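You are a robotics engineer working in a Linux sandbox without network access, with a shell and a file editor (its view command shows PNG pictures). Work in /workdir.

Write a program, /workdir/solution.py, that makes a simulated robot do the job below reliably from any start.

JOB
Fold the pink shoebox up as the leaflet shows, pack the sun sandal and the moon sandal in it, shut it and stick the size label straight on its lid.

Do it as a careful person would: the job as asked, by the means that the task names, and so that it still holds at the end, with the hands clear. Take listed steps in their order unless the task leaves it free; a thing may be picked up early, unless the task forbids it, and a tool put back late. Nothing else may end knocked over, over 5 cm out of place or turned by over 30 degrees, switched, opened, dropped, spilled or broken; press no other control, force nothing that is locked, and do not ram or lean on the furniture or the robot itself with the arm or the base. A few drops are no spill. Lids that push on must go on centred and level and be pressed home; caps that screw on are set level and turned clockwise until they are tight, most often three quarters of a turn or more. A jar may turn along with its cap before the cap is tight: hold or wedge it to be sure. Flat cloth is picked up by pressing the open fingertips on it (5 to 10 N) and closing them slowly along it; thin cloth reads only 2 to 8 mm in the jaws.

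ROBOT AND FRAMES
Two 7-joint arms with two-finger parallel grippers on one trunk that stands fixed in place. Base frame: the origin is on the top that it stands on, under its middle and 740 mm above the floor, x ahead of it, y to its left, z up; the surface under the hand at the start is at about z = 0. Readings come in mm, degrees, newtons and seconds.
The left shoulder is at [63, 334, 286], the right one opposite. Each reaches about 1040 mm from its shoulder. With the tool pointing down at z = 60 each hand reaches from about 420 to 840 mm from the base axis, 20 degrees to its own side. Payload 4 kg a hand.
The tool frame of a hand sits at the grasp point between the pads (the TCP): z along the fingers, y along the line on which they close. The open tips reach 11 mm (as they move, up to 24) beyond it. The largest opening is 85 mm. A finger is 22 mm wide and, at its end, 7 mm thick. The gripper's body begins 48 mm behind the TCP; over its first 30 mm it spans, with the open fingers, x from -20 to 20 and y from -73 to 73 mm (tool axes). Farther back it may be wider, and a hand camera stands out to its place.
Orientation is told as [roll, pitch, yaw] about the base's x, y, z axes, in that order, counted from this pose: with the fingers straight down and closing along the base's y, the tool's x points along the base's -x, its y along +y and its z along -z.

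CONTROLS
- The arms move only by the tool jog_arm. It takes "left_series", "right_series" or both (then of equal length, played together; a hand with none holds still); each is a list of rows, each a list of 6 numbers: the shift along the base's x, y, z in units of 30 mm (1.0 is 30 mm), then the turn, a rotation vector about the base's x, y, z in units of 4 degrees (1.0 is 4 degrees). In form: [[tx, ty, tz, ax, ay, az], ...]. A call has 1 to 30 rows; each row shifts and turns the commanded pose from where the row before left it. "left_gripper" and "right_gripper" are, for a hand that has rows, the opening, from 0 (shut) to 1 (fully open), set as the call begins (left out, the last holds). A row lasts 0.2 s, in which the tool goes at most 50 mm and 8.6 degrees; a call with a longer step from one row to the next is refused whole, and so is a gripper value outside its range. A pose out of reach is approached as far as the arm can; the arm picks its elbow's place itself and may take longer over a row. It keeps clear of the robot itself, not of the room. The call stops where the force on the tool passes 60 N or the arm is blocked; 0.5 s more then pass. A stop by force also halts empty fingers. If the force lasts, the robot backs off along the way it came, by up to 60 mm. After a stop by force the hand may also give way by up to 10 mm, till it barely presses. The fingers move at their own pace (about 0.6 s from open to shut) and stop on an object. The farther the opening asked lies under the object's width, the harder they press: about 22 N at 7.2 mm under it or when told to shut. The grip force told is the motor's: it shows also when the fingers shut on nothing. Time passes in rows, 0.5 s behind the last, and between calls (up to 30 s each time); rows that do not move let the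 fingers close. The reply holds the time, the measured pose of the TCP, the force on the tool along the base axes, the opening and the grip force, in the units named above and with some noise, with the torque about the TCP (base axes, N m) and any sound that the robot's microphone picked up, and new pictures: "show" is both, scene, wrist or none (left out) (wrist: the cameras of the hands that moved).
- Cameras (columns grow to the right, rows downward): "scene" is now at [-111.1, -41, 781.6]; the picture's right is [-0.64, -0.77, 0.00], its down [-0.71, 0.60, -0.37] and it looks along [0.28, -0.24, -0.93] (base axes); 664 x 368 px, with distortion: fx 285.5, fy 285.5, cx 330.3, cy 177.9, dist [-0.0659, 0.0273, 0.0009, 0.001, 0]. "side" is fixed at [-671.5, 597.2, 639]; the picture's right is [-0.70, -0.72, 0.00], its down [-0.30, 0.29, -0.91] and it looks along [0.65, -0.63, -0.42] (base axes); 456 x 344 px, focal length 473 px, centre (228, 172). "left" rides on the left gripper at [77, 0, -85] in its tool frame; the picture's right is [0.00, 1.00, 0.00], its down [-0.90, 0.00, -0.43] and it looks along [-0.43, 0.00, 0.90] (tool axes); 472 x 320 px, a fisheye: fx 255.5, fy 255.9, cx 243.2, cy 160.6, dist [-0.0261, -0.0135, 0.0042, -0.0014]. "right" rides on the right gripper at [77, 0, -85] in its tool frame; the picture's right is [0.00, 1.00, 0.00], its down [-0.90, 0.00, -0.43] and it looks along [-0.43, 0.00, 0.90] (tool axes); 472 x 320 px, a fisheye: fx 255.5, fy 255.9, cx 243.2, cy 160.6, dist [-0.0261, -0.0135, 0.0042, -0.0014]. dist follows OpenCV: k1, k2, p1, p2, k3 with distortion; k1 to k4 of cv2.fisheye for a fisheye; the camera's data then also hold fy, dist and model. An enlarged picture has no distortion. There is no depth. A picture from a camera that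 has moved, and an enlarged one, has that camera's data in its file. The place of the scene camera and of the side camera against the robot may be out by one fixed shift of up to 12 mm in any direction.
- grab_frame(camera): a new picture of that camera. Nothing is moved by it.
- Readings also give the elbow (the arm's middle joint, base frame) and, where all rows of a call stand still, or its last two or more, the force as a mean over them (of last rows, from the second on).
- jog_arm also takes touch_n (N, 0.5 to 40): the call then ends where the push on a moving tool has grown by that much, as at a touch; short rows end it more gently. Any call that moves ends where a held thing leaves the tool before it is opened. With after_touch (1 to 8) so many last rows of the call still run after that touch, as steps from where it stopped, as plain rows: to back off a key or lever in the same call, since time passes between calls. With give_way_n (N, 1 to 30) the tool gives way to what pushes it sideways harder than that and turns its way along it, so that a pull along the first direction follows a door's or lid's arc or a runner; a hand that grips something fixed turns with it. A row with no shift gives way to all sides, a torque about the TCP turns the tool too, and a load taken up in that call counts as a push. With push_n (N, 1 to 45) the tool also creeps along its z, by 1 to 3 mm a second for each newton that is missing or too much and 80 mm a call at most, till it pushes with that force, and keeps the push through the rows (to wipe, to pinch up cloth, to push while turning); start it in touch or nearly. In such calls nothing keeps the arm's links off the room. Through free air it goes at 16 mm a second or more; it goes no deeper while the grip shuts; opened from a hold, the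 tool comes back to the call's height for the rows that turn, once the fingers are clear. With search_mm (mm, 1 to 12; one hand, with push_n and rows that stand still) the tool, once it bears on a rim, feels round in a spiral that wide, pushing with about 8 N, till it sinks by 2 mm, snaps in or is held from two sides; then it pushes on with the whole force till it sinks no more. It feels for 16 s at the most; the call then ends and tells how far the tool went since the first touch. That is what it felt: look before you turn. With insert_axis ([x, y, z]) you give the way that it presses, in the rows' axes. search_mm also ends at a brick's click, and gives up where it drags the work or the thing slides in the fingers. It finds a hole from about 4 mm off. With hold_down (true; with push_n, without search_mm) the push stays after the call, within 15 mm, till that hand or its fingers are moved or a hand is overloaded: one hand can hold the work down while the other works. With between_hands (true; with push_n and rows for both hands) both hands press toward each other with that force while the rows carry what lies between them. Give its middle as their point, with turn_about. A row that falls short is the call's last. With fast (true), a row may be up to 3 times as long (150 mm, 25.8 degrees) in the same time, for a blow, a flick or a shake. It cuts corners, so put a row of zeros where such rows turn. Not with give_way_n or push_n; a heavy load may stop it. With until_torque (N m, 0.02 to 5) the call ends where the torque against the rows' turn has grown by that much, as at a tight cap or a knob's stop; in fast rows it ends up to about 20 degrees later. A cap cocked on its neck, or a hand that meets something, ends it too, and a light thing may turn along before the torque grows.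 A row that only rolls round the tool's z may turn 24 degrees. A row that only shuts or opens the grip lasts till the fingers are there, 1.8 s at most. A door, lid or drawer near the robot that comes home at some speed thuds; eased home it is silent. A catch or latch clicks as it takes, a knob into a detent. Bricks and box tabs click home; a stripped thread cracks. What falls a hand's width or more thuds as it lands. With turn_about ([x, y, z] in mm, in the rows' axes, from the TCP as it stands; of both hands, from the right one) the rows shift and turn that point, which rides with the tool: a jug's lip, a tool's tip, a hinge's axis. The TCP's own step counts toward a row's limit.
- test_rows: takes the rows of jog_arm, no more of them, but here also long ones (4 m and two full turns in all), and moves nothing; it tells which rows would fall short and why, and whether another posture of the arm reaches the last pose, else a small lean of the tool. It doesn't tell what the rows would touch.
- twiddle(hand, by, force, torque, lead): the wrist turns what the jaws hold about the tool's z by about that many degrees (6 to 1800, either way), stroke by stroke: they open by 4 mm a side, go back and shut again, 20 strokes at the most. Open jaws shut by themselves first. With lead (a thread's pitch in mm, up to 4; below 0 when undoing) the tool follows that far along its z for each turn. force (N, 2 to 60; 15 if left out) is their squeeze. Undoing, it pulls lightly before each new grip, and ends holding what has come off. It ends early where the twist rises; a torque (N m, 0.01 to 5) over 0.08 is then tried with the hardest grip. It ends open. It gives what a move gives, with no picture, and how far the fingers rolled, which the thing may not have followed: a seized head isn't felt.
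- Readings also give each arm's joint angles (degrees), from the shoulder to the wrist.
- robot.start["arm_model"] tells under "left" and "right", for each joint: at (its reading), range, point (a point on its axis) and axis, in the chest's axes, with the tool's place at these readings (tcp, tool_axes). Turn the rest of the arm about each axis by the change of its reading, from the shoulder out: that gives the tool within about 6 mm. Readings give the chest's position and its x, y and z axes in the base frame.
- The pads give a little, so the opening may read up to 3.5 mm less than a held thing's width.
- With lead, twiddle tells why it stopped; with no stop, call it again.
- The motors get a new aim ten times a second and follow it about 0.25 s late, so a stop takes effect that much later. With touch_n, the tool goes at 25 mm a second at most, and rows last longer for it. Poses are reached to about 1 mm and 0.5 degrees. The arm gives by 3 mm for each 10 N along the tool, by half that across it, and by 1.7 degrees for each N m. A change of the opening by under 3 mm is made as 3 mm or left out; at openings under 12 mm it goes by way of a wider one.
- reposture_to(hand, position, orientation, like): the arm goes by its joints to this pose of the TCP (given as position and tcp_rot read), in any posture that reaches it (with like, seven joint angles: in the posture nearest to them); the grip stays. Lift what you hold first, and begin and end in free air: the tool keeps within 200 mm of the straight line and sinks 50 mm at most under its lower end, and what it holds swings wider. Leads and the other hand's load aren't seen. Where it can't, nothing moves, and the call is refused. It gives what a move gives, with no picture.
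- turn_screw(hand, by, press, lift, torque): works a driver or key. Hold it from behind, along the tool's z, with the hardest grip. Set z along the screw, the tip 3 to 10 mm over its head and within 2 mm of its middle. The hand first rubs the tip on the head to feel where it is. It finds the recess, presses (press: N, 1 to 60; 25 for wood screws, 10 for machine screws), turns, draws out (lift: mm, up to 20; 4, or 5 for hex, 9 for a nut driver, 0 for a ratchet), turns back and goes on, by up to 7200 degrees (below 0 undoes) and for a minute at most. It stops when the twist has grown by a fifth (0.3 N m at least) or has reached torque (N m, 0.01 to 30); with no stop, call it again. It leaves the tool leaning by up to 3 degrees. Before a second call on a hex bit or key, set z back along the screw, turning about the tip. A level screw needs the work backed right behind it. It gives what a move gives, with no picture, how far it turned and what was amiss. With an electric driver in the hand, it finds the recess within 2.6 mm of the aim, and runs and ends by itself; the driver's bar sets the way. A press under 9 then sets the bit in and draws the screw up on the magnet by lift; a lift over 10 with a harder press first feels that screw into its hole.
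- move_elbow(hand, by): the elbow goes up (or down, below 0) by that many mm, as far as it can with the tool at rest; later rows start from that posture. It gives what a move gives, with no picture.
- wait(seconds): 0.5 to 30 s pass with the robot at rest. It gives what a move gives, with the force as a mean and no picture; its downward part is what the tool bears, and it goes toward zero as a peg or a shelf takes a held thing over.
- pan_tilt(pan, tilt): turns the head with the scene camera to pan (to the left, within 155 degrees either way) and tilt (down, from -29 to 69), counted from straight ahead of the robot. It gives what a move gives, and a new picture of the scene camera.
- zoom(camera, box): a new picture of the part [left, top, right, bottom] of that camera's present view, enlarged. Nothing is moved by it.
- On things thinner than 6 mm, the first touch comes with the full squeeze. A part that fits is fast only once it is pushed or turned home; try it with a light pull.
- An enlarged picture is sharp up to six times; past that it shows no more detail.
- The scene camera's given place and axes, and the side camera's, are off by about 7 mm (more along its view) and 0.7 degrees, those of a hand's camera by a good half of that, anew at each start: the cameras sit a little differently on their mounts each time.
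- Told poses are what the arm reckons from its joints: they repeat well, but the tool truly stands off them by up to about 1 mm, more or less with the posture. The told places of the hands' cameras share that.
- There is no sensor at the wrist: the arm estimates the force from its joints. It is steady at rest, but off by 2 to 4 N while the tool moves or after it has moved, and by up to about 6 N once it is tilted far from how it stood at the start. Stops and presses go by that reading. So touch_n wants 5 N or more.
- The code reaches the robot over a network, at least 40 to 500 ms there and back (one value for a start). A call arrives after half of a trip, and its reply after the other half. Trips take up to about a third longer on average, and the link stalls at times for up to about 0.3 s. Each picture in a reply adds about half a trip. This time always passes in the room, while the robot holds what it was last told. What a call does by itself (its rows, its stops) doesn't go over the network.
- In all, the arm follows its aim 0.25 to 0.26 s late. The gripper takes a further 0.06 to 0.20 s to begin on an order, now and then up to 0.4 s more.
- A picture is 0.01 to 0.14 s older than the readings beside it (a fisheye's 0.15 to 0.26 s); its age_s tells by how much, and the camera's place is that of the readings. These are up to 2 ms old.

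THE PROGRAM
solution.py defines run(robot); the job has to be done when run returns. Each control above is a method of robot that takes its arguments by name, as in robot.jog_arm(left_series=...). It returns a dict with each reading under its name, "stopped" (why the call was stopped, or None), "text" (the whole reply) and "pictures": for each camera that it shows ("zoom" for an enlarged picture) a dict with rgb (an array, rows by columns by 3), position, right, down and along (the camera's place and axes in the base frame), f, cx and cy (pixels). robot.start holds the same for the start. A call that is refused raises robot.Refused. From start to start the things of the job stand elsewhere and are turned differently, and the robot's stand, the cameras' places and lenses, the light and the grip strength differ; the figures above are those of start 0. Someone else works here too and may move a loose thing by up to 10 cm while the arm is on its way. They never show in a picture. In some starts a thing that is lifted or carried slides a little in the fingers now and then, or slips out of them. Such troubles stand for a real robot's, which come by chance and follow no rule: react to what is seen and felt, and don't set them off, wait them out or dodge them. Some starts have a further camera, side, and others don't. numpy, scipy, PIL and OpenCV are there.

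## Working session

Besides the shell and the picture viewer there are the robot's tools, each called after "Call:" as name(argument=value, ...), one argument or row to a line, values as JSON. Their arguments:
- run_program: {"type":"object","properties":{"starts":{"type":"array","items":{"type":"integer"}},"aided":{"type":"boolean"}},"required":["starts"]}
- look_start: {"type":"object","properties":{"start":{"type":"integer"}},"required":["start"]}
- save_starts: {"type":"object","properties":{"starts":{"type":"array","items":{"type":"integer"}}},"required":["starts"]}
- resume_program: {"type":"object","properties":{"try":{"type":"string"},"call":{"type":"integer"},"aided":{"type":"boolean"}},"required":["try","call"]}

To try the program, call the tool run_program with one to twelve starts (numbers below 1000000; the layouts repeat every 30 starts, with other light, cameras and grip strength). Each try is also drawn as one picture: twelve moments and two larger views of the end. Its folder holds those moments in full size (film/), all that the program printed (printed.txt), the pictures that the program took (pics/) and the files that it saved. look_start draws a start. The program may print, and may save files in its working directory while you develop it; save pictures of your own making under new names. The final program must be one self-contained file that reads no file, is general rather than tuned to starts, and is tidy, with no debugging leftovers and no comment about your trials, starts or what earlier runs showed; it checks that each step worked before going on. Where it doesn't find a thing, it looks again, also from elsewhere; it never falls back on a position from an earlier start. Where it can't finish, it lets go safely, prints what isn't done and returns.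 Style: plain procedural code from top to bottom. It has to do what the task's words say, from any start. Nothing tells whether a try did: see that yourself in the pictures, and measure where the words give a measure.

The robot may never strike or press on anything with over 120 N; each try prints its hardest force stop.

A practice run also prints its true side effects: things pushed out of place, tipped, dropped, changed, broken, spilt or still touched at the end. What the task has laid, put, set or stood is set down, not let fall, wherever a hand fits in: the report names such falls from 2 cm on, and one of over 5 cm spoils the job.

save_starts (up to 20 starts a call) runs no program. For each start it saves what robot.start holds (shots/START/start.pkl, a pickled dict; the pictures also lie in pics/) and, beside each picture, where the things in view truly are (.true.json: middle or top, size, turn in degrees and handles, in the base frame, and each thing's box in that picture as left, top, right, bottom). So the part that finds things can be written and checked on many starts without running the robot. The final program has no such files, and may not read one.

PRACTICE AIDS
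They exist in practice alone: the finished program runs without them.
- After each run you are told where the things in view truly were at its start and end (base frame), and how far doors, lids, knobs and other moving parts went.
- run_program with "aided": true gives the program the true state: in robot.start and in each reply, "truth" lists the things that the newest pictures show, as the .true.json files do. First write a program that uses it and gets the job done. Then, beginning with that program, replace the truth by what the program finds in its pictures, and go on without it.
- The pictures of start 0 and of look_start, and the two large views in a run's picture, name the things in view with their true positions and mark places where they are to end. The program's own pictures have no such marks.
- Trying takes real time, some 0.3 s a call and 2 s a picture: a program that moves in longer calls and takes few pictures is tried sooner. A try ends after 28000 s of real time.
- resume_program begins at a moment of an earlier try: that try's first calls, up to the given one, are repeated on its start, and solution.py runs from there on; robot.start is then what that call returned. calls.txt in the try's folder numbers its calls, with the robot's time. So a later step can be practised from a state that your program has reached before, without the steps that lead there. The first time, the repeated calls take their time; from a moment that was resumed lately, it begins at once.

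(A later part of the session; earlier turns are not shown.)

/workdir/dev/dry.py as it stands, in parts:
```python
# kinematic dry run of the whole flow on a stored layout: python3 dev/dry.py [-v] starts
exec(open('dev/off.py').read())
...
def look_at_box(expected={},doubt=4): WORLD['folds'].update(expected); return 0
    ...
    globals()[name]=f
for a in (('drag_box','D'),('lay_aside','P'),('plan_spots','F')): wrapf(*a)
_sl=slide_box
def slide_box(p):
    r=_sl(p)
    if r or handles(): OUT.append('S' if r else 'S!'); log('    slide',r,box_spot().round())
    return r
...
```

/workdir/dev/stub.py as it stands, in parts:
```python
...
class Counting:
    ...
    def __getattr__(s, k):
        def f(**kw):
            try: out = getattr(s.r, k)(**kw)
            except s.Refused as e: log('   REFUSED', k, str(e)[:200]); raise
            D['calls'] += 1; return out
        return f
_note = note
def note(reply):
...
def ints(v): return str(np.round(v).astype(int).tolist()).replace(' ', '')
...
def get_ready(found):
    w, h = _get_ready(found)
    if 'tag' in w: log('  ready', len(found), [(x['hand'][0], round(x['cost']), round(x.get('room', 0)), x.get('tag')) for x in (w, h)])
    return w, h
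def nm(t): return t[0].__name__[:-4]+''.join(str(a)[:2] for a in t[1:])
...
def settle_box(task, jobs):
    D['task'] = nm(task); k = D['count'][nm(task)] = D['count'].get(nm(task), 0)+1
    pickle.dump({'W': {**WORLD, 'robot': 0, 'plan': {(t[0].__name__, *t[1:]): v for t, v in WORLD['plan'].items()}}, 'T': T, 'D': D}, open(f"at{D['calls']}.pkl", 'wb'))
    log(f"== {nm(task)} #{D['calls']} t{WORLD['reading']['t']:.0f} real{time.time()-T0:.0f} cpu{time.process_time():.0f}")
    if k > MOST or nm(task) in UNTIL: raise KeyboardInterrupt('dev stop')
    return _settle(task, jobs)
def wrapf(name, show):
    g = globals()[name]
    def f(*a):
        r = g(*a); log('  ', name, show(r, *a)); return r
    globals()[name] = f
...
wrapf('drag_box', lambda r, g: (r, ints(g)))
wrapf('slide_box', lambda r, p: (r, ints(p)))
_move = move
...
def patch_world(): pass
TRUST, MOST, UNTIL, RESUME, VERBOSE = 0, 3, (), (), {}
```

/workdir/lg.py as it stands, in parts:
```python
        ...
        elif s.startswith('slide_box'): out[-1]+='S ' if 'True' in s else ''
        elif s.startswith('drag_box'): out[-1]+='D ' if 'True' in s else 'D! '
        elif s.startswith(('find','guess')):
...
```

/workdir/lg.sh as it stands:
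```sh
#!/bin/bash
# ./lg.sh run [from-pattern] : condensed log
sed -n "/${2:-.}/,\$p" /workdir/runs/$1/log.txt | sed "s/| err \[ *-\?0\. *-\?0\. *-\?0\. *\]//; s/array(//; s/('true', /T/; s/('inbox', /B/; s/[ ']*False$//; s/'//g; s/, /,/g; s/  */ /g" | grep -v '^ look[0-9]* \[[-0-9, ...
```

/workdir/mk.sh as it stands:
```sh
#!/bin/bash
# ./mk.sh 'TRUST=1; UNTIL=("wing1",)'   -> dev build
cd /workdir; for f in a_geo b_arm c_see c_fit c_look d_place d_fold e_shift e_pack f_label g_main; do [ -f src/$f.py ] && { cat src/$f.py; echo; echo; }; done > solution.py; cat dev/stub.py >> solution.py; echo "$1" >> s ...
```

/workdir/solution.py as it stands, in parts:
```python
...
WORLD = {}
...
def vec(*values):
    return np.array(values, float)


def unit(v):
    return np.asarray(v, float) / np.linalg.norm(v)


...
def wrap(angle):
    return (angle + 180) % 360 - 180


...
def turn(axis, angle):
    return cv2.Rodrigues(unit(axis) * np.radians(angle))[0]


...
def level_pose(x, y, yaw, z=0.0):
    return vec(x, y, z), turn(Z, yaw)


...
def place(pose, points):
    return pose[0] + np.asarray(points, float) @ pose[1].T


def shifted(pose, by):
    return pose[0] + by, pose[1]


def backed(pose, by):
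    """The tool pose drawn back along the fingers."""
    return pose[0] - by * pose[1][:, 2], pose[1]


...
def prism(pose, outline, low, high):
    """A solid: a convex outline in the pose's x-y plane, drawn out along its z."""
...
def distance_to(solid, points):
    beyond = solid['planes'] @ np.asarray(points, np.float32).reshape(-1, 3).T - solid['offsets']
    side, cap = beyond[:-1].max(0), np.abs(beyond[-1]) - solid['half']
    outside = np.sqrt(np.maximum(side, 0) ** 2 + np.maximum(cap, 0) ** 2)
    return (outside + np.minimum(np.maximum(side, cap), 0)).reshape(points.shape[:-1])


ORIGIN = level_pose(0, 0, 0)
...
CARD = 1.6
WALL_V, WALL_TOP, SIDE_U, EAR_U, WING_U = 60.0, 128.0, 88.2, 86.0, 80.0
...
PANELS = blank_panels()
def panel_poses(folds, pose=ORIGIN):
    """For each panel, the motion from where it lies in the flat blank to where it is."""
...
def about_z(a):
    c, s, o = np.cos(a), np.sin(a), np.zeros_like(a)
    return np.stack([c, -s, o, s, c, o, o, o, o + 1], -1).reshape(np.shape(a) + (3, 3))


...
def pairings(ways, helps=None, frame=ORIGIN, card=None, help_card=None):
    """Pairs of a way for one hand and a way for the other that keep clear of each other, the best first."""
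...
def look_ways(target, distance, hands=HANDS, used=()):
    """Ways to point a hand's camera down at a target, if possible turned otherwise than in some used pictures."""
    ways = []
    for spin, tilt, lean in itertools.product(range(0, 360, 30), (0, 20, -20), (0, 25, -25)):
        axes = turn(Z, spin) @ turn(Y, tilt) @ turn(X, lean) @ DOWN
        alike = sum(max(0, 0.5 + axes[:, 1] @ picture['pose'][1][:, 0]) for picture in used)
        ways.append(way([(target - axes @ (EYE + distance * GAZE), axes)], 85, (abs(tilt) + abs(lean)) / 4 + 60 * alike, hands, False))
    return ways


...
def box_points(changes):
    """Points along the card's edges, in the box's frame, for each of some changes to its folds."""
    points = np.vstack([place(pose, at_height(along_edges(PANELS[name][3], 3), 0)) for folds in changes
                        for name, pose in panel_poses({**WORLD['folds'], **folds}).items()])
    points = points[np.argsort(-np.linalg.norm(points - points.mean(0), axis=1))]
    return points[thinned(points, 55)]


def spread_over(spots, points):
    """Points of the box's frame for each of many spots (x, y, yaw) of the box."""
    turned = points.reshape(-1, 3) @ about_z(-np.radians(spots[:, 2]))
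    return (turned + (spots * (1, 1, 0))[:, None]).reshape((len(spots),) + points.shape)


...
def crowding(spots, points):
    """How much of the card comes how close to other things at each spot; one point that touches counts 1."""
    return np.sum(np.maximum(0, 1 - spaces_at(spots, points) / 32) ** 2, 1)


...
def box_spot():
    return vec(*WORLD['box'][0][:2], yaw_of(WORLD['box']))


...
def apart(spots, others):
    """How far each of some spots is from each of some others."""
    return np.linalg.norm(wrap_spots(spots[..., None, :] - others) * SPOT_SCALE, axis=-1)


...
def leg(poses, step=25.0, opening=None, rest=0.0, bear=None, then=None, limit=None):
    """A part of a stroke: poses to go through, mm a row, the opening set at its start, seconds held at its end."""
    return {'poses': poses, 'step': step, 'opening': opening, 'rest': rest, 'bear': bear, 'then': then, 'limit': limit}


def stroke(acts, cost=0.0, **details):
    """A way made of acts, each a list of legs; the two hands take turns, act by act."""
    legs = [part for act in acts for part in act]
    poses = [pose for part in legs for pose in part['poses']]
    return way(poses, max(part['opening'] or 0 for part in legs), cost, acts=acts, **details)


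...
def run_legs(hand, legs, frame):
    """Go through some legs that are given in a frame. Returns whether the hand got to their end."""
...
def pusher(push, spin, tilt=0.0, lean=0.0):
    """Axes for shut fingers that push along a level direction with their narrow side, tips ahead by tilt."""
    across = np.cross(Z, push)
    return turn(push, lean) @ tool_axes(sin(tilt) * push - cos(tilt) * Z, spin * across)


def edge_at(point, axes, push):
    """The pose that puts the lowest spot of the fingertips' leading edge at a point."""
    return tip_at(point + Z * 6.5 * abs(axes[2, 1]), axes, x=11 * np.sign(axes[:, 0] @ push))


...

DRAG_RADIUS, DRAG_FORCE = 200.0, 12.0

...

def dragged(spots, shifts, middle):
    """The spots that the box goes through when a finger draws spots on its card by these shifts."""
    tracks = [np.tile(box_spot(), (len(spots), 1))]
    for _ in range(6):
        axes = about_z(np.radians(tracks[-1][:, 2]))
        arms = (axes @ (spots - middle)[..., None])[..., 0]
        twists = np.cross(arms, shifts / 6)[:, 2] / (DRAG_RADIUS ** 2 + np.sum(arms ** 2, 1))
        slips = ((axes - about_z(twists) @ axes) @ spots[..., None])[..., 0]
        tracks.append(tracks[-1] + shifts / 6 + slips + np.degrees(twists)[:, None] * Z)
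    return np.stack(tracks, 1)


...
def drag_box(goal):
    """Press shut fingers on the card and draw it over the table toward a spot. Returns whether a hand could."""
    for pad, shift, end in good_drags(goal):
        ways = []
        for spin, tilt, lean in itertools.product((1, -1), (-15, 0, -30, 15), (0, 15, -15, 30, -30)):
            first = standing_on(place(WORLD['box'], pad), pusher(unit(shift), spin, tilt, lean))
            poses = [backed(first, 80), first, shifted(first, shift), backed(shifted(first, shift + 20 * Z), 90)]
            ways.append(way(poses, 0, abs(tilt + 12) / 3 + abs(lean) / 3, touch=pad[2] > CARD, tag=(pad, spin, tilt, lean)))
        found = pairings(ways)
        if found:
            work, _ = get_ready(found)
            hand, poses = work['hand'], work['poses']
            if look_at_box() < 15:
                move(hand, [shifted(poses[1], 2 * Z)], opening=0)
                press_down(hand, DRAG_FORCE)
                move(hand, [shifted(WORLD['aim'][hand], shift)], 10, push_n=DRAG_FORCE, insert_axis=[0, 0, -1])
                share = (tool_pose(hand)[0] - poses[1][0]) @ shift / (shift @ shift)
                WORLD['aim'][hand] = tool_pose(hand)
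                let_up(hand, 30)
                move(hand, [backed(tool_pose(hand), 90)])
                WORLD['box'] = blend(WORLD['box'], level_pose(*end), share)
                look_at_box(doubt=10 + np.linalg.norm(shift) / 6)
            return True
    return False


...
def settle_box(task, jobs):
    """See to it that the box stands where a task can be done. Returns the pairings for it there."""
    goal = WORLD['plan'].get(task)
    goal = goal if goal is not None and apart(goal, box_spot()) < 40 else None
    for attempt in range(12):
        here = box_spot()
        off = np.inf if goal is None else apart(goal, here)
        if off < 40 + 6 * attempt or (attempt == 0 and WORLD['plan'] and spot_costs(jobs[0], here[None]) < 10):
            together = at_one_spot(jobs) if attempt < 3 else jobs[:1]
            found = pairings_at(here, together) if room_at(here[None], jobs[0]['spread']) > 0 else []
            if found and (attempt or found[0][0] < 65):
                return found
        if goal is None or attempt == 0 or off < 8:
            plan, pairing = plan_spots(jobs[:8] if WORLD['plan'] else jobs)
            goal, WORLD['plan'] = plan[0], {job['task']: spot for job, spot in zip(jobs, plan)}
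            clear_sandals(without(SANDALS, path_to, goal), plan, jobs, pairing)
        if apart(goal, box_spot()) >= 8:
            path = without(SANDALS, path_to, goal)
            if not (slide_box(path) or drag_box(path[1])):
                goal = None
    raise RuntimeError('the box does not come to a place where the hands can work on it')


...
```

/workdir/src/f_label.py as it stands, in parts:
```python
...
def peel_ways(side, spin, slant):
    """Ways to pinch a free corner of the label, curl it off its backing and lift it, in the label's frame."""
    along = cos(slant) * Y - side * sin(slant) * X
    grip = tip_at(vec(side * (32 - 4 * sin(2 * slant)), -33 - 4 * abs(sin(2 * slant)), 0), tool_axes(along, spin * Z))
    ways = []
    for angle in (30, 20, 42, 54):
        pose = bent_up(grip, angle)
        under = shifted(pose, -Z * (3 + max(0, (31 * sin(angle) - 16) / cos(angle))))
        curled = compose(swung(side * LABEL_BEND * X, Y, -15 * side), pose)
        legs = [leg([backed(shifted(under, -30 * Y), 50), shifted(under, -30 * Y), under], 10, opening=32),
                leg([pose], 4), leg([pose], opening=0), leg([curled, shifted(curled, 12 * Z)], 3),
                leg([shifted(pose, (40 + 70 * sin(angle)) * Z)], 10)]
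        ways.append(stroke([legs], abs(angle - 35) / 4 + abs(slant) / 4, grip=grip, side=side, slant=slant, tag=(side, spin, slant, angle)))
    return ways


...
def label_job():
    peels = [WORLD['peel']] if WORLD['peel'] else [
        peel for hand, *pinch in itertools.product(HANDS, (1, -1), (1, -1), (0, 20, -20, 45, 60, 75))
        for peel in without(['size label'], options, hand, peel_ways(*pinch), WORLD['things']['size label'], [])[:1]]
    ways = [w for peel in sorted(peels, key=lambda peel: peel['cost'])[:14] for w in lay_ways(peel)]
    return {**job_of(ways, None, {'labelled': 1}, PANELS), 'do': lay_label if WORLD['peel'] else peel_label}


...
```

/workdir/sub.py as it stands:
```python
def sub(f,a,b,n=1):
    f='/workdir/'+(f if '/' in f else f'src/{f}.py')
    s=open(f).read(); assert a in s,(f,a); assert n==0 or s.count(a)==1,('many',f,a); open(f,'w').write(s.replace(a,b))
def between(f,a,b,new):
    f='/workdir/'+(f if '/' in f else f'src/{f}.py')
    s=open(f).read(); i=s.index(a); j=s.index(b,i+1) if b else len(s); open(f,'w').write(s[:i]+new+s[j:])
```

```bash
cd /workdir && python3 - <<'E'
exec(open('sub.py').read())
between('e_shift', "def dragged(spots, shifts, middle):", "        ways = []\n        for spin, tilt, lean in itertools.product((1, -1), (-15, 0, -30, 15)", '''def dragged(pad, shifts, middle, radius):
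    """The spots that the box goes through when a finger takes a pad of its card along by each of some shifts.
    The wider the radius at which the table's friction acts, the less it turns."""
    tracks = [np.tile(box_spot(), (len(shifts), 1))]
    for _ in range(6):
        axes = about_z(np.radians(tracks[-1][:, 2]))
        arms = axes @ (pad - middle) * (1, 1, 0)
        twists = np.cross(arms, shifts / 6)[:, 2] / (radius ** 2 + np.sum(arms ** 2, 1))
        tracks.append(tracks[-1] + shifts / 6 + (axes - about_z(twists) @ axes) @ pad + np.degrees(twists)[:, None] * Z)
    return np.stack(tracks, 1)


def good_shifts(goal, trials, radius):
    """Of some shifts for each of some pads, those that bring the box nearer to a spot: pad, shift and end, the best first."""
    points, found = box_points([{}]), []
    middle = points.mean(0) * (1, 1, 0)

    def errors(spots):
        return np.hypot(np.linalg.norm(spread_over(spots, middle) - place(level_pose(*goal), middle), axis=1),
                        7 * wrap(spots[:, 2] - goal[2]))

    usual = crowding(np.array([box_spot(), goal]), points).max()
    for pad, shifts in trials:
        tracks = dragged(pad, shifts, middle, radius)
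        crowds = crowding(tracks[:, 1:].reshape(-1, 3), points).reshape(len(shifts), -1)
        left = (errors(tracks[:, -1]) / errors(tracks[:, 0])
                + np.maximum(0, crowds.max(1) - usual) / 3 + crowds[:, -1] / (20 + 20 * usual))
        for best in {np.argmin(left), np.argmin(left + np.linalg.norm(shifts, axis=1) // 120)}:
            found.append((left[best], pad, shifts[best], tracks[best, -1]))
    return [shift[1:] for shift in sorted(found, key=lambda shift: shift[0]) if shift[0] < 0.96]


def push_box(goal):
    """Push on a wall of the finished tray so that it slides and turns toward a spot. Returns whether a hand could."""
    pads = [(vec(u, end * (WALL_V + 1), 30), -end * Y) for u in (-65, 0, 65) for end in (1, -1)]
    pads += [(vec(side * (SIDE_U + 1), v, 30), -side * X) for v in (-40, 0, 40) for side in (1, -1)]
    trials = [(pad, np.array([length * WORLD['box'][1] @ turn(Z, slant) @ inward
                              for slant in range(-24, 25, 8) for length in range(10, 120, 10)])) for pad, inward in pads]
    for pad, shift, end in good_shifts(goal, trials, PUSH_RADIUS):
        ways, ahead = [], unit(shift)
        for spin, tilt, lean in itertools.product((1, -1), (10, 25), (0, 15, -15)):
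            first = edge_at(place(WORLD['box'], pad), pusher(ahead, spin, tilt, lean), ahead)
            before, last, after = (shifted(first, by) for by in (-20 * ahead, shift, shift - 20 * ahead))
            ways.append(stroke([[leg([backed(before, 80), before], opening=0), leg([last], 8), leg([after, backed(after, 80)])]],
                               abs(lean) / 3, tag=(pad, spin, tilt, lean)))
        found = pairings(ways)
        if found:
            work, _ = get_ready(found)
            if look_at_box() < 15 and run_legs(work['hand'], work['acts'][0], ORIGIN):
                WORLD['box'] = level_pose(*end)
                look_at_box(doubt=30)
            return True
    return False


def drag_box(goal):
    """Press shut fingers on flat card and draw it over the table toward a spot. Returns whether a hand could."""
    poses, random, trials = panel_poses(WORLD['folds']), WORLD['random'], []
    flats = [prism(ORIGIN, PANELS[name][3], -99, 99) for name in PANELS if np.abs(poses[name][0]).max() < 12]
    pads = vec(*itertools.product((-195, -125, -55, 0, 55, 125, 195), (-95, -25, 25, 95, 170, 215, 280), [CARD]))
    for pad in pads[np.min([distance_to(flat, pads) for flat in flats], 0) < -20]:
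        wanted = place(level_pose(*goal), pad) - place(WORLD['box'], pad)
        shifts = random.uniform(0.2, 1.4, (150, 1)) * wanted + random.normal(0, apart(goal, box_spot()) / 3, (150, 3)) * (1, 1, 0)
        trials.append((pad, shifts / np.maximum(1, np.linalg.norm(shifts, axis=1) / random.uniform(120, 300, 150))[:, None]))
    for pad, shift, end in good_shifts(goal, trials, DRAG_RADIUS):
''')
sub('e_shift', "DRAG_RADIUS, DRAG_FORCE = 200.0, 12.0", "PUSH_RADIUS, DRAG_RADIUS, DRAG_FORCE = 80.0, 200.0, 12.0")
sub('e_shift', "touch=pad[2] > CARD, tag", "touch=False, tag")
sub('e_shift', "            if not (slide_box(path) or drag_box(path[1])):", "            if not (slide_box(path) or (push_box if WORLD['folds']['outer', -1] > 80 else drag_box)(path[1])):")
sub('dev/stub.py', "wrapf('slide_box'", "wrapf('push_box', lambda r, g: (r, ints(g)))\nwrapf('slide_box'")
sub('dev/stub.py', "            D['calls'] += 1; return out", "            D['calls'] += 1\n            if time.time()-D.get('since', T0) > PATIENCE: raise KeyboardInterrupt('task takes too long')\n            return out")
sub('dev/stub.py', "    D['task'] = nm(task); k =", "    D['since'] = time.time(); D['task'] = nm(task); k =")
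sub('dev/stub.py', "RESUME, VERBOSE = 0, 3, (), (), {}", "RESUME, VERBOSE, PATIENCE = 0, 3, (), (), {}, 900")
sub('dev/dry.py', "(('drag_box','D'),", "(('drag_box','D'),('push_box','U'),")
sub('./lg.py', "        elif s.startswith('drag_box')", "        elif s.startswith('push_box'): out[-1]+='U ' if 'True' in s else 'U! '\n        elif s.startswith('drag_box')")
E
./mk.sh 'TRUST=2; MOST=3; PATIENCE=240; RESUME=("067_start36/at504",)' && sed -i 's/(0, 20, -20, 45, 60, 75))/(75,))/; s/for angle in (30, 20, 42, 54):/for angle in (54,):/' solution.py
```

```text
(no output)
```

Call:
resume_program(
  try="067_start36",
  call=504,
  aided=true,
)

```text
start 36: the program ran to its end; ended at 1055 s after 56 calls; force stops 0; side effects: none; picture: runs/070_start36/film.png
truly, at the start (base frame, mm): pink shoebox middle [267.0, -380.0, 1.0], turned -58.0 degrees; sun sandal middle [166.0, -23.0, 14.0], turned -90.0 degrees; pink shoebox inside top [271.0, -378.0, 2.0], turned -58.0 degrees; moon sandal middle [269.0, -95.0, 14.0], turned -52.0 degrees; size label middle [531.0, -489.0, 75.0], turned -70.0 degrees; leaflet middle [573.0, -82.0, 133.0], turned -49.0 degrees; pink shoebox left lid wing middle [370.0, -190.0, 1.0], turned to 0.0 degrees (shut 90.0, open 0.0); pink shoebox left back ear middle [285.0, -235.0, 1.0], turned to 0.0 degrees (shut 90.0, open 0.0); pink shoebox right inner wall middle [372.0, -544.0, 1.0], turned to 0.0 degrees (shut 90.0, open 0.0); pink shoebox tuck flap middle [501.0, -232.0, 1.0], turned to -0.0 degrees (shut 90.0, open 0.0); pink shoebox right wall top middle [352.0, -514.0, 1.0], turned to 0.0 degrees (shut 90.0, open 0.0); pink shoebox lid middle [425.0, -280.0, 1.0], turned to -0.0 degrees (shut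 90.0, open 0.0); label feeder middle [565.0, -477.0, 38.0], turned -70.0 degrees; pink shoebox right outer wall middle [333.0, -483.0, 1.0], turned to -0.0 degrees (shut 90.0, open 0.0); pink shoebox left inner wall middle [163.0, -215.0, 1.0], turned to 0.0 degrees (shut 90.0, open 0.0); pink shoebox left wall top middle [182.0, -246.0, 1.0], turned to 0.0 degrees (shut 90.0, open 0.0)
truly, at the end (base frame, mm): pink shoebox inside top [460.0, -332.0, 2.0], turned -67.0 degrees; size label middle [531.0, -489.0, 75.0], turned -70.0 degrees; pink shoebox front wall middle [401.0, -357.0, 35.0], turned to 89.6 degrees (shut 90.0, open 0.0); pink shoebox tuck flap middle [403.0, -356.0, 34.0], turned to 88.2 degrees (shut 90.0, open 0.0); pink shoebox left front ear middle [392.0, -267.0, 34.0], turned to 89.5 degrees (shut 90.0, open 0.0); pink shoebox left wall top middle [423.0, -254.0, 69.0], turned to 90.3 degrees (shut 90.0, open 0.0); pink shoebox lid middle [457.0, -334.0, 67.0], turned to 91.4 degrees (shut 90.0, open 0.0); pink shoebox left lid wing middle [427.0, -263.0, 41.0], turned to 97.1 degrees (shut 90.0, open 0.0); pink shoebox left inner wall middle [424.0, -257.0, 36.0], turned to 89.1 degrees (shut 90.0, open 0.0); pink shoebox left outer wall middle [422.0, -252.0, 35.0], turned to 89.6 degrees (shut 90.0, open 0.0); pink shoebox right wall top middle [490.0, -413.0, 69.0], turned to 93.3 degrees (shut 90.0, open 0.0); pink shoebox right lid wing middle [487.0, -405.0, 41.0], turned to 95.8 degrees (shut 90.0, open 0.0); pink shoebox right inner wall middle [489.0, -411.0, 35.0], turned to 86.1 degrees (shut 90.0, open 0.0); pink shoebox right outer wall middle [491.0, -415.0, 35.0], turned to 89.6 degrees (shut 90.0, open 0.0); pink shoebox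 back wall middle [511.0, -311.0, 35.0], turned to 90.5 degrees (shut 90.0, open 0.0); label feeder middle [565.0, -477.0, 38.0], turned -70.0 degrees
truly, parts that move: pink shoebox left lid wing turns from 90 (shut) to 0 (open) degrees: 0 at the start, 0 to 97.3 on the way, 97.1 at the end; pink shoebox left back ear turns from 90 (shut) to 0 (open) degrees: 0 at the start, 0 to 0 on the way, 0 at the end; pink shoebox right inner wall turns from 90 (shut) to 0 (open) degrees: 0 at the start, 0 to 86.1 on the way, 86.1 at the end; pink shoebox tuck flap turns from 90 (shut) to 0 (open) degrees: -0 at the start, -0 to 113.2 on the way, 88.2 at the end; pink shoebox right wall top turns from 90 (shut) to 0 (open) degrees: 0 at the start, 0 to 93.4 on the way, 93.3 at the end; pink shoebox lid turns from 90 (shut) to 0 (open) degrees: -0 at the start, -0 to 91.5 on the way, 91.4 at the end; pink shoebox right outer wall turns from 90 (shut) to 0 (open) degrees: -0 at the start, -0 to 89.6 on the way, 89.6 at the end; pink shoebox left inner wall turns from 90 (shut) to 0 (open) degrees: 0 at the start, 0 to 89.1 on the way, 89.1 at the end
```

```bash
cd /workdir && ./lg.sh 070_start36 '== label' 140 | grep -v slide_box | sed 's/| err.*//' | head -44
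```

```text
== label #538 t1025 real91 cpu2
 plan_spots [[482,-305,-68]]
 ready 16 [(l,21,22,([-89.2, 40. , 30. ]),-1,10,-15)),(r,5,0,None)]
 look66 [376,-333,-30] 
 look67 [424,-357,-46] 
 push_box (True,[482,-305,-68])
 ready 6 [(r,28,16,([-65.,-61., 30.]),1,10,0)),(l,6,0,None)]
 look68 [424,-357,-46] 
 look69 [456,-334,-67] 
 push_box (True,[482,-305,-68])
PRINT Trying again: the hands find no way to the work.
== label #560 t1055 real148 cpu5
PRINT Trying again: the hands find no way to the work.
== label #560 t1055 real148 cpu5
PRINT Trying again: the hands find no way to the work.
== label #560 t1055 real148 cpu5
Traceback (most recent call last):
 File "solution.py",line 2543,in run
 work(); clear_hands()
 ~~~~^^
 File "solution.py",line 2366,in work
 jobs[0][do](task,settle_box(task,jobs))
 ~~~~~~~~~~^^^^^^^^^^^^
 File "solution.py",line 2507,in settle_box
 if k > MOST or nm(task) in UNTIL: raise KeyboardInterrupt(dev stop)
 ^^^^^^^^^^^^^^^^^^^^^^^^^^^^^^^^^^^
KeyboardInterrupt: dev stop
```

```bash
cd /workdir && wc -l src/*.py dev/*.py && cat mk.sh && cat src/a_geo.py
```

```text
   192 src/a_geo.py
   404 src/b_arm.py
   201 src/c_fit.py
   165 src/c_look.py
   283 src/c_see.py
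   409 src/d_fold.py
   234 src/d_place.py
   126 src/e_pack.py
   170 src/e_shift.py
   109 src/f_label.py
    93 src/g_main.py
   100 dev/base.py
    19 dev/cam.py
    18 dev/col.py
    14 dev/col2.py
    58 dev/collect.py
    48 dev/dry.py
    49 dev/e1.py
    26 dev/e2.py
    49 dev/e_label.py
    48 dev/fake.py
    33 dev/fit.py
    49 dev/kin.py
    30 dev/maps.py
    49 dev/off.py
   140 dev/stub.py
    20 dev/t1.py
     9 dev/t2.py
    18 dev/t3.py
    13 dev/t4.py
     7 dev/t5.py
    15 dev/t6.py
     8 dev/t7.py
     7 dev/t8.py
    11 dev/t9.py
    59 dev/truth.py
  3283 total
#!/bin/bash
# ./mk.sh 'TRUST=1; UNTIL=("wing1",)'   -> dev build
cd /workdir; for f in a_geo b_arm c_see c_fit c_look d_place d_fold e_shift e_pack f_label g_main; do [ -f src/$f.py ] && { cat src/$f.py; echo; echo; }; done > solution.py; cat dev/stub.py >> solution.py; echo "$1" >> solution.py; python3 -c "import ast;ast.parse(open('solution.py').read())"
"""Fold the pink shoebox, pack the two sandals, shut the lid and stick the size label on it.

Lengths are in mm and angles in degrees. A pose is a pair (position, axes as columns).
The box's own frame has u along the front wall, v toward the lid's hinge and z up.
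"""
import itertools
from functools import partial

import cv2
import numpy as np
from scipy import ndimage, sparse
from scipy.spatial import KDTree
from scipy.spatial.transform import Rotation

# Everything that is known so far: the robot, its last readings and what has been seen.
WORLD = {}

X, Y, Z = np.eye(3)
HANDS = ('left', 'right')
OTHER = {'left': 'right', 'right': 'left'}


# ---------------------------------------------------------------- geometry

def vec(*values):
    return np.array(values, float)


def unit(v):
    return np.asarray(v, float) / np.linalg.norm(v)


def sin(angle):
    return np.sin(np.radians(angle))


def cos(angle):
    return np.cos(np.radians(angle))


def wrap(angle):
    return (angle + 180) % 360 - 180


def heading(v):
    return float(np.degrees(np.arctan2(v[1], v[0])))


def yaw_of(pose):
    return heading(pose[1][:, 0])


def turn(axis, angle):
    return cv2.Rodrigues(unit(axis) * np.radians(angle))[0]


def angle_between(a, b):
    return float(np.degrees(np.arccos(np.clip((np.sum(a * b) - 1) / 2, -1, 1))))


def level_pose(x, y, yaw, z=0.0):
    return vec(x, y, z), turn(Z, yaw)


def compose(a, b):
    return a[0] + a[1] @ b[0], a[1] @ b[1]


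def inverse(a):
    return -a[1].T @ a[0], a[1].T


def place(pose, points):
    return pose[0] + np.asarray(points, float) @ pose[1].T


def shifted(pose, by):
    return pose[0] + by, pose[1]


def backed(pose, by):
    """The tool pose drawn back along the fingers."""
    return pose[0] - by * pose[1][:, 2], pose[1]


def swung(point, axis, angle):
    """The motion that turns things about an axis through a point."""
    axes = turn(axis, angle)
    return point - axes @ point, axes


def blend(a, b, share):
    twist = Rotation.from_matrix(b[1] @ a[1].T).as_rotvec()
    return a[0] + share * (b[0] - a[0]), Rotation.from_rotvec(share * twist).as_matrix() @ a[1]


def strayed(a, b, outline):
    """How far the corners of an outline in one pose are, at the most, from where they are in another."""
    return np.linalg.norm(place(a, at_height(outline, 0)) - place(b, at_height(outline, 0)), axis=1).max()


def rectangle(x0, x1, y0, y1):
    return np.array([(x0, y0), (x1, y0), (x1, y1), (x0, y1)], float)


def at_height(outline, z):
    return np.c_[outline, np.full(len(outline), z)]


def outward_normals(outline):
    edges = np.roll(outline, -1, 0) - outline
    normals = np.c_[edges[:, 1], -edges[:, 0]] / np.linalg.norm(edges, axis=1)[:, None]
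    return normals * np.sign(np.sum(normals * (outline - outline.mean(0)), 1))[:, None]


def prism(pose, outline, low, high):
    """A solid: a convex outline in the pose's x-y plane, drawn out along its z."""
    outline = np.asarray(outline, float)
    normals = outward_normals(outline)
    planes = np.vstack([at_height(normals, 0), Z]) @ pose[1].T
    offsets = np.r_[np.sum(normals * outline, 1), (low + high) / 2] + planes @ pose[0]
    return {'pose': pose, 'outline': outline, 'half': float(high - low) / 2,
            'planes': np.float32(planes), 'offsets': np.float32(offsets[:, None])}


def distance_to(solid, points):
    beyond = solid['planes'] @ np.asarray(points, np.float32).reshape(-1, 3).T - solid['offsets']
    side, cap = beyond[:-1].max(0), np.abs(beyond[-1]) - solid['half']
    outside = np.sqrt(np.maximum(side, 0) ** 2 + np.maximum(cap, 0) ** 2)
    return (outside + np.minimum(np.maximum(side, cap), 0)).reshape(points.shape[:-1])


ORIGIN = level_pose(0, 0, 0)


# ---------------------------------------------------------------- the blank

CARD = 1.6
WALL_V, WALL_TOP, SIDE_U, EAR_U, WING_U = 60.0, 128.0, 88.2, 86.0, 80.0
ROLL_U, INNER_U, INNER_END, TUCK_V, TUCK_END = 156.3, 161.0, 227.5, 245.7, 309.0


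def blank_panels():
    """Each panel's parent, a point on its crease, the crease's axis and its outline when flat."""
    panels = {
        'base': (None, (0, 0), X, rectangle(-SIDE_U, SIDE_U, -WALL_V, WALL_V)),
        'front': ('base', (0, -WALL_V), -X, rectangle(-EAR_U, EAR_U, -127.6, -WALL_V)),
        'back': ('base', (0, WALL_V), X, rectangle(-EAR_U, EAR_U, WALL_V, WALL_TOP)),
        'lid': ('back', (0, WALL_TOP), X, rectangle(-WING_U, WING_U, WALL_TOP, TUCK_V)),
        'tuck': ('lid', (0, TUCK_V), X,
                 [(-76, TUCK_V), (76, TUCK_V), (76, 289), (70, 303), (56, TUCK_END),
                  (-56, TUCK_END), (-70, 303), (-76, 289)]),
    }
    ear = np.array([(EAR_U, 62), (137.5, 62), (141.5, 66), (141.5, 111), (117.5, 125), (EAR_U, 126.5)])
    wing = np.array([(WING_U, 131.5), (88, 132.5), (98, 136.5), (110, 143.5), (124, 158),
                     (139.6, 180.5), (139.6, 221), (WING_U, 242)])
    inner = np.array([(INNER_U, -58), (INNER_END, -55), (INNER_END, 55), (INNER_U, 58)])
    for side in (1, -1):
        axis = -side * Y
        panels['front ear', side] = ('front', (side * EAR_U, 0), axis, ear * (side, -1))
        panels['back ear', side] = ('back', (side * EAR_U, 0), axis, ear * (side, 1))
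        panels['outer', side] = ('base', (side * SIDE_U, 0), axis,
                                 rectangle(SIDE_U, ROLL_U, -61, 61) * (side, 1))
        panels['rim', side] = (('outer', side), (side * ROLL_U, 0), axis,
                               rectangle(ROLL_U, INNER_U, -58, 58) * (side, 1))
        panels['inner', side] = (('rim', side), (side * INNER_U, 0), axis, inner * (side, 1))
        panels['wing', side] = ('lid', (side * WING_U, 0), axis, wing * (side, 1))
    return {name: (parent, vec(*point, CARD / 2), axis, np.array(outline, float))
            for name, (parent, point, axis, outline) in panels.items()}


PANELS = blank_panels()


def panel_poses(folds, pose=ORIGIN):
    """For each panel, the motion from where it lies in the flat blank to where it is."""
    poses = {'base': pose}
    for name, (parent, point, axis, _) in PANELS.items():
        if parent:
            poses[name] = compose(poses[parent], swung(point, axis, folds[name]))
    return poses


def box_solids(changes=None, but=()):
    """The panels that stand off the table, as they are or with some folds changed."""
    if 'box' not in WORLD:
        return []
    poses = panel_poses({**WORLD['folds'], **(changes or {})}, WORLD['box'])
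    return [prism(poses[name], PANELS[name][3], 0, CARD) for name in PANELS
            if name not in but and place(poses[name], at_height(PANELS[name][3], 0))[:, 2].max() > 6]
```

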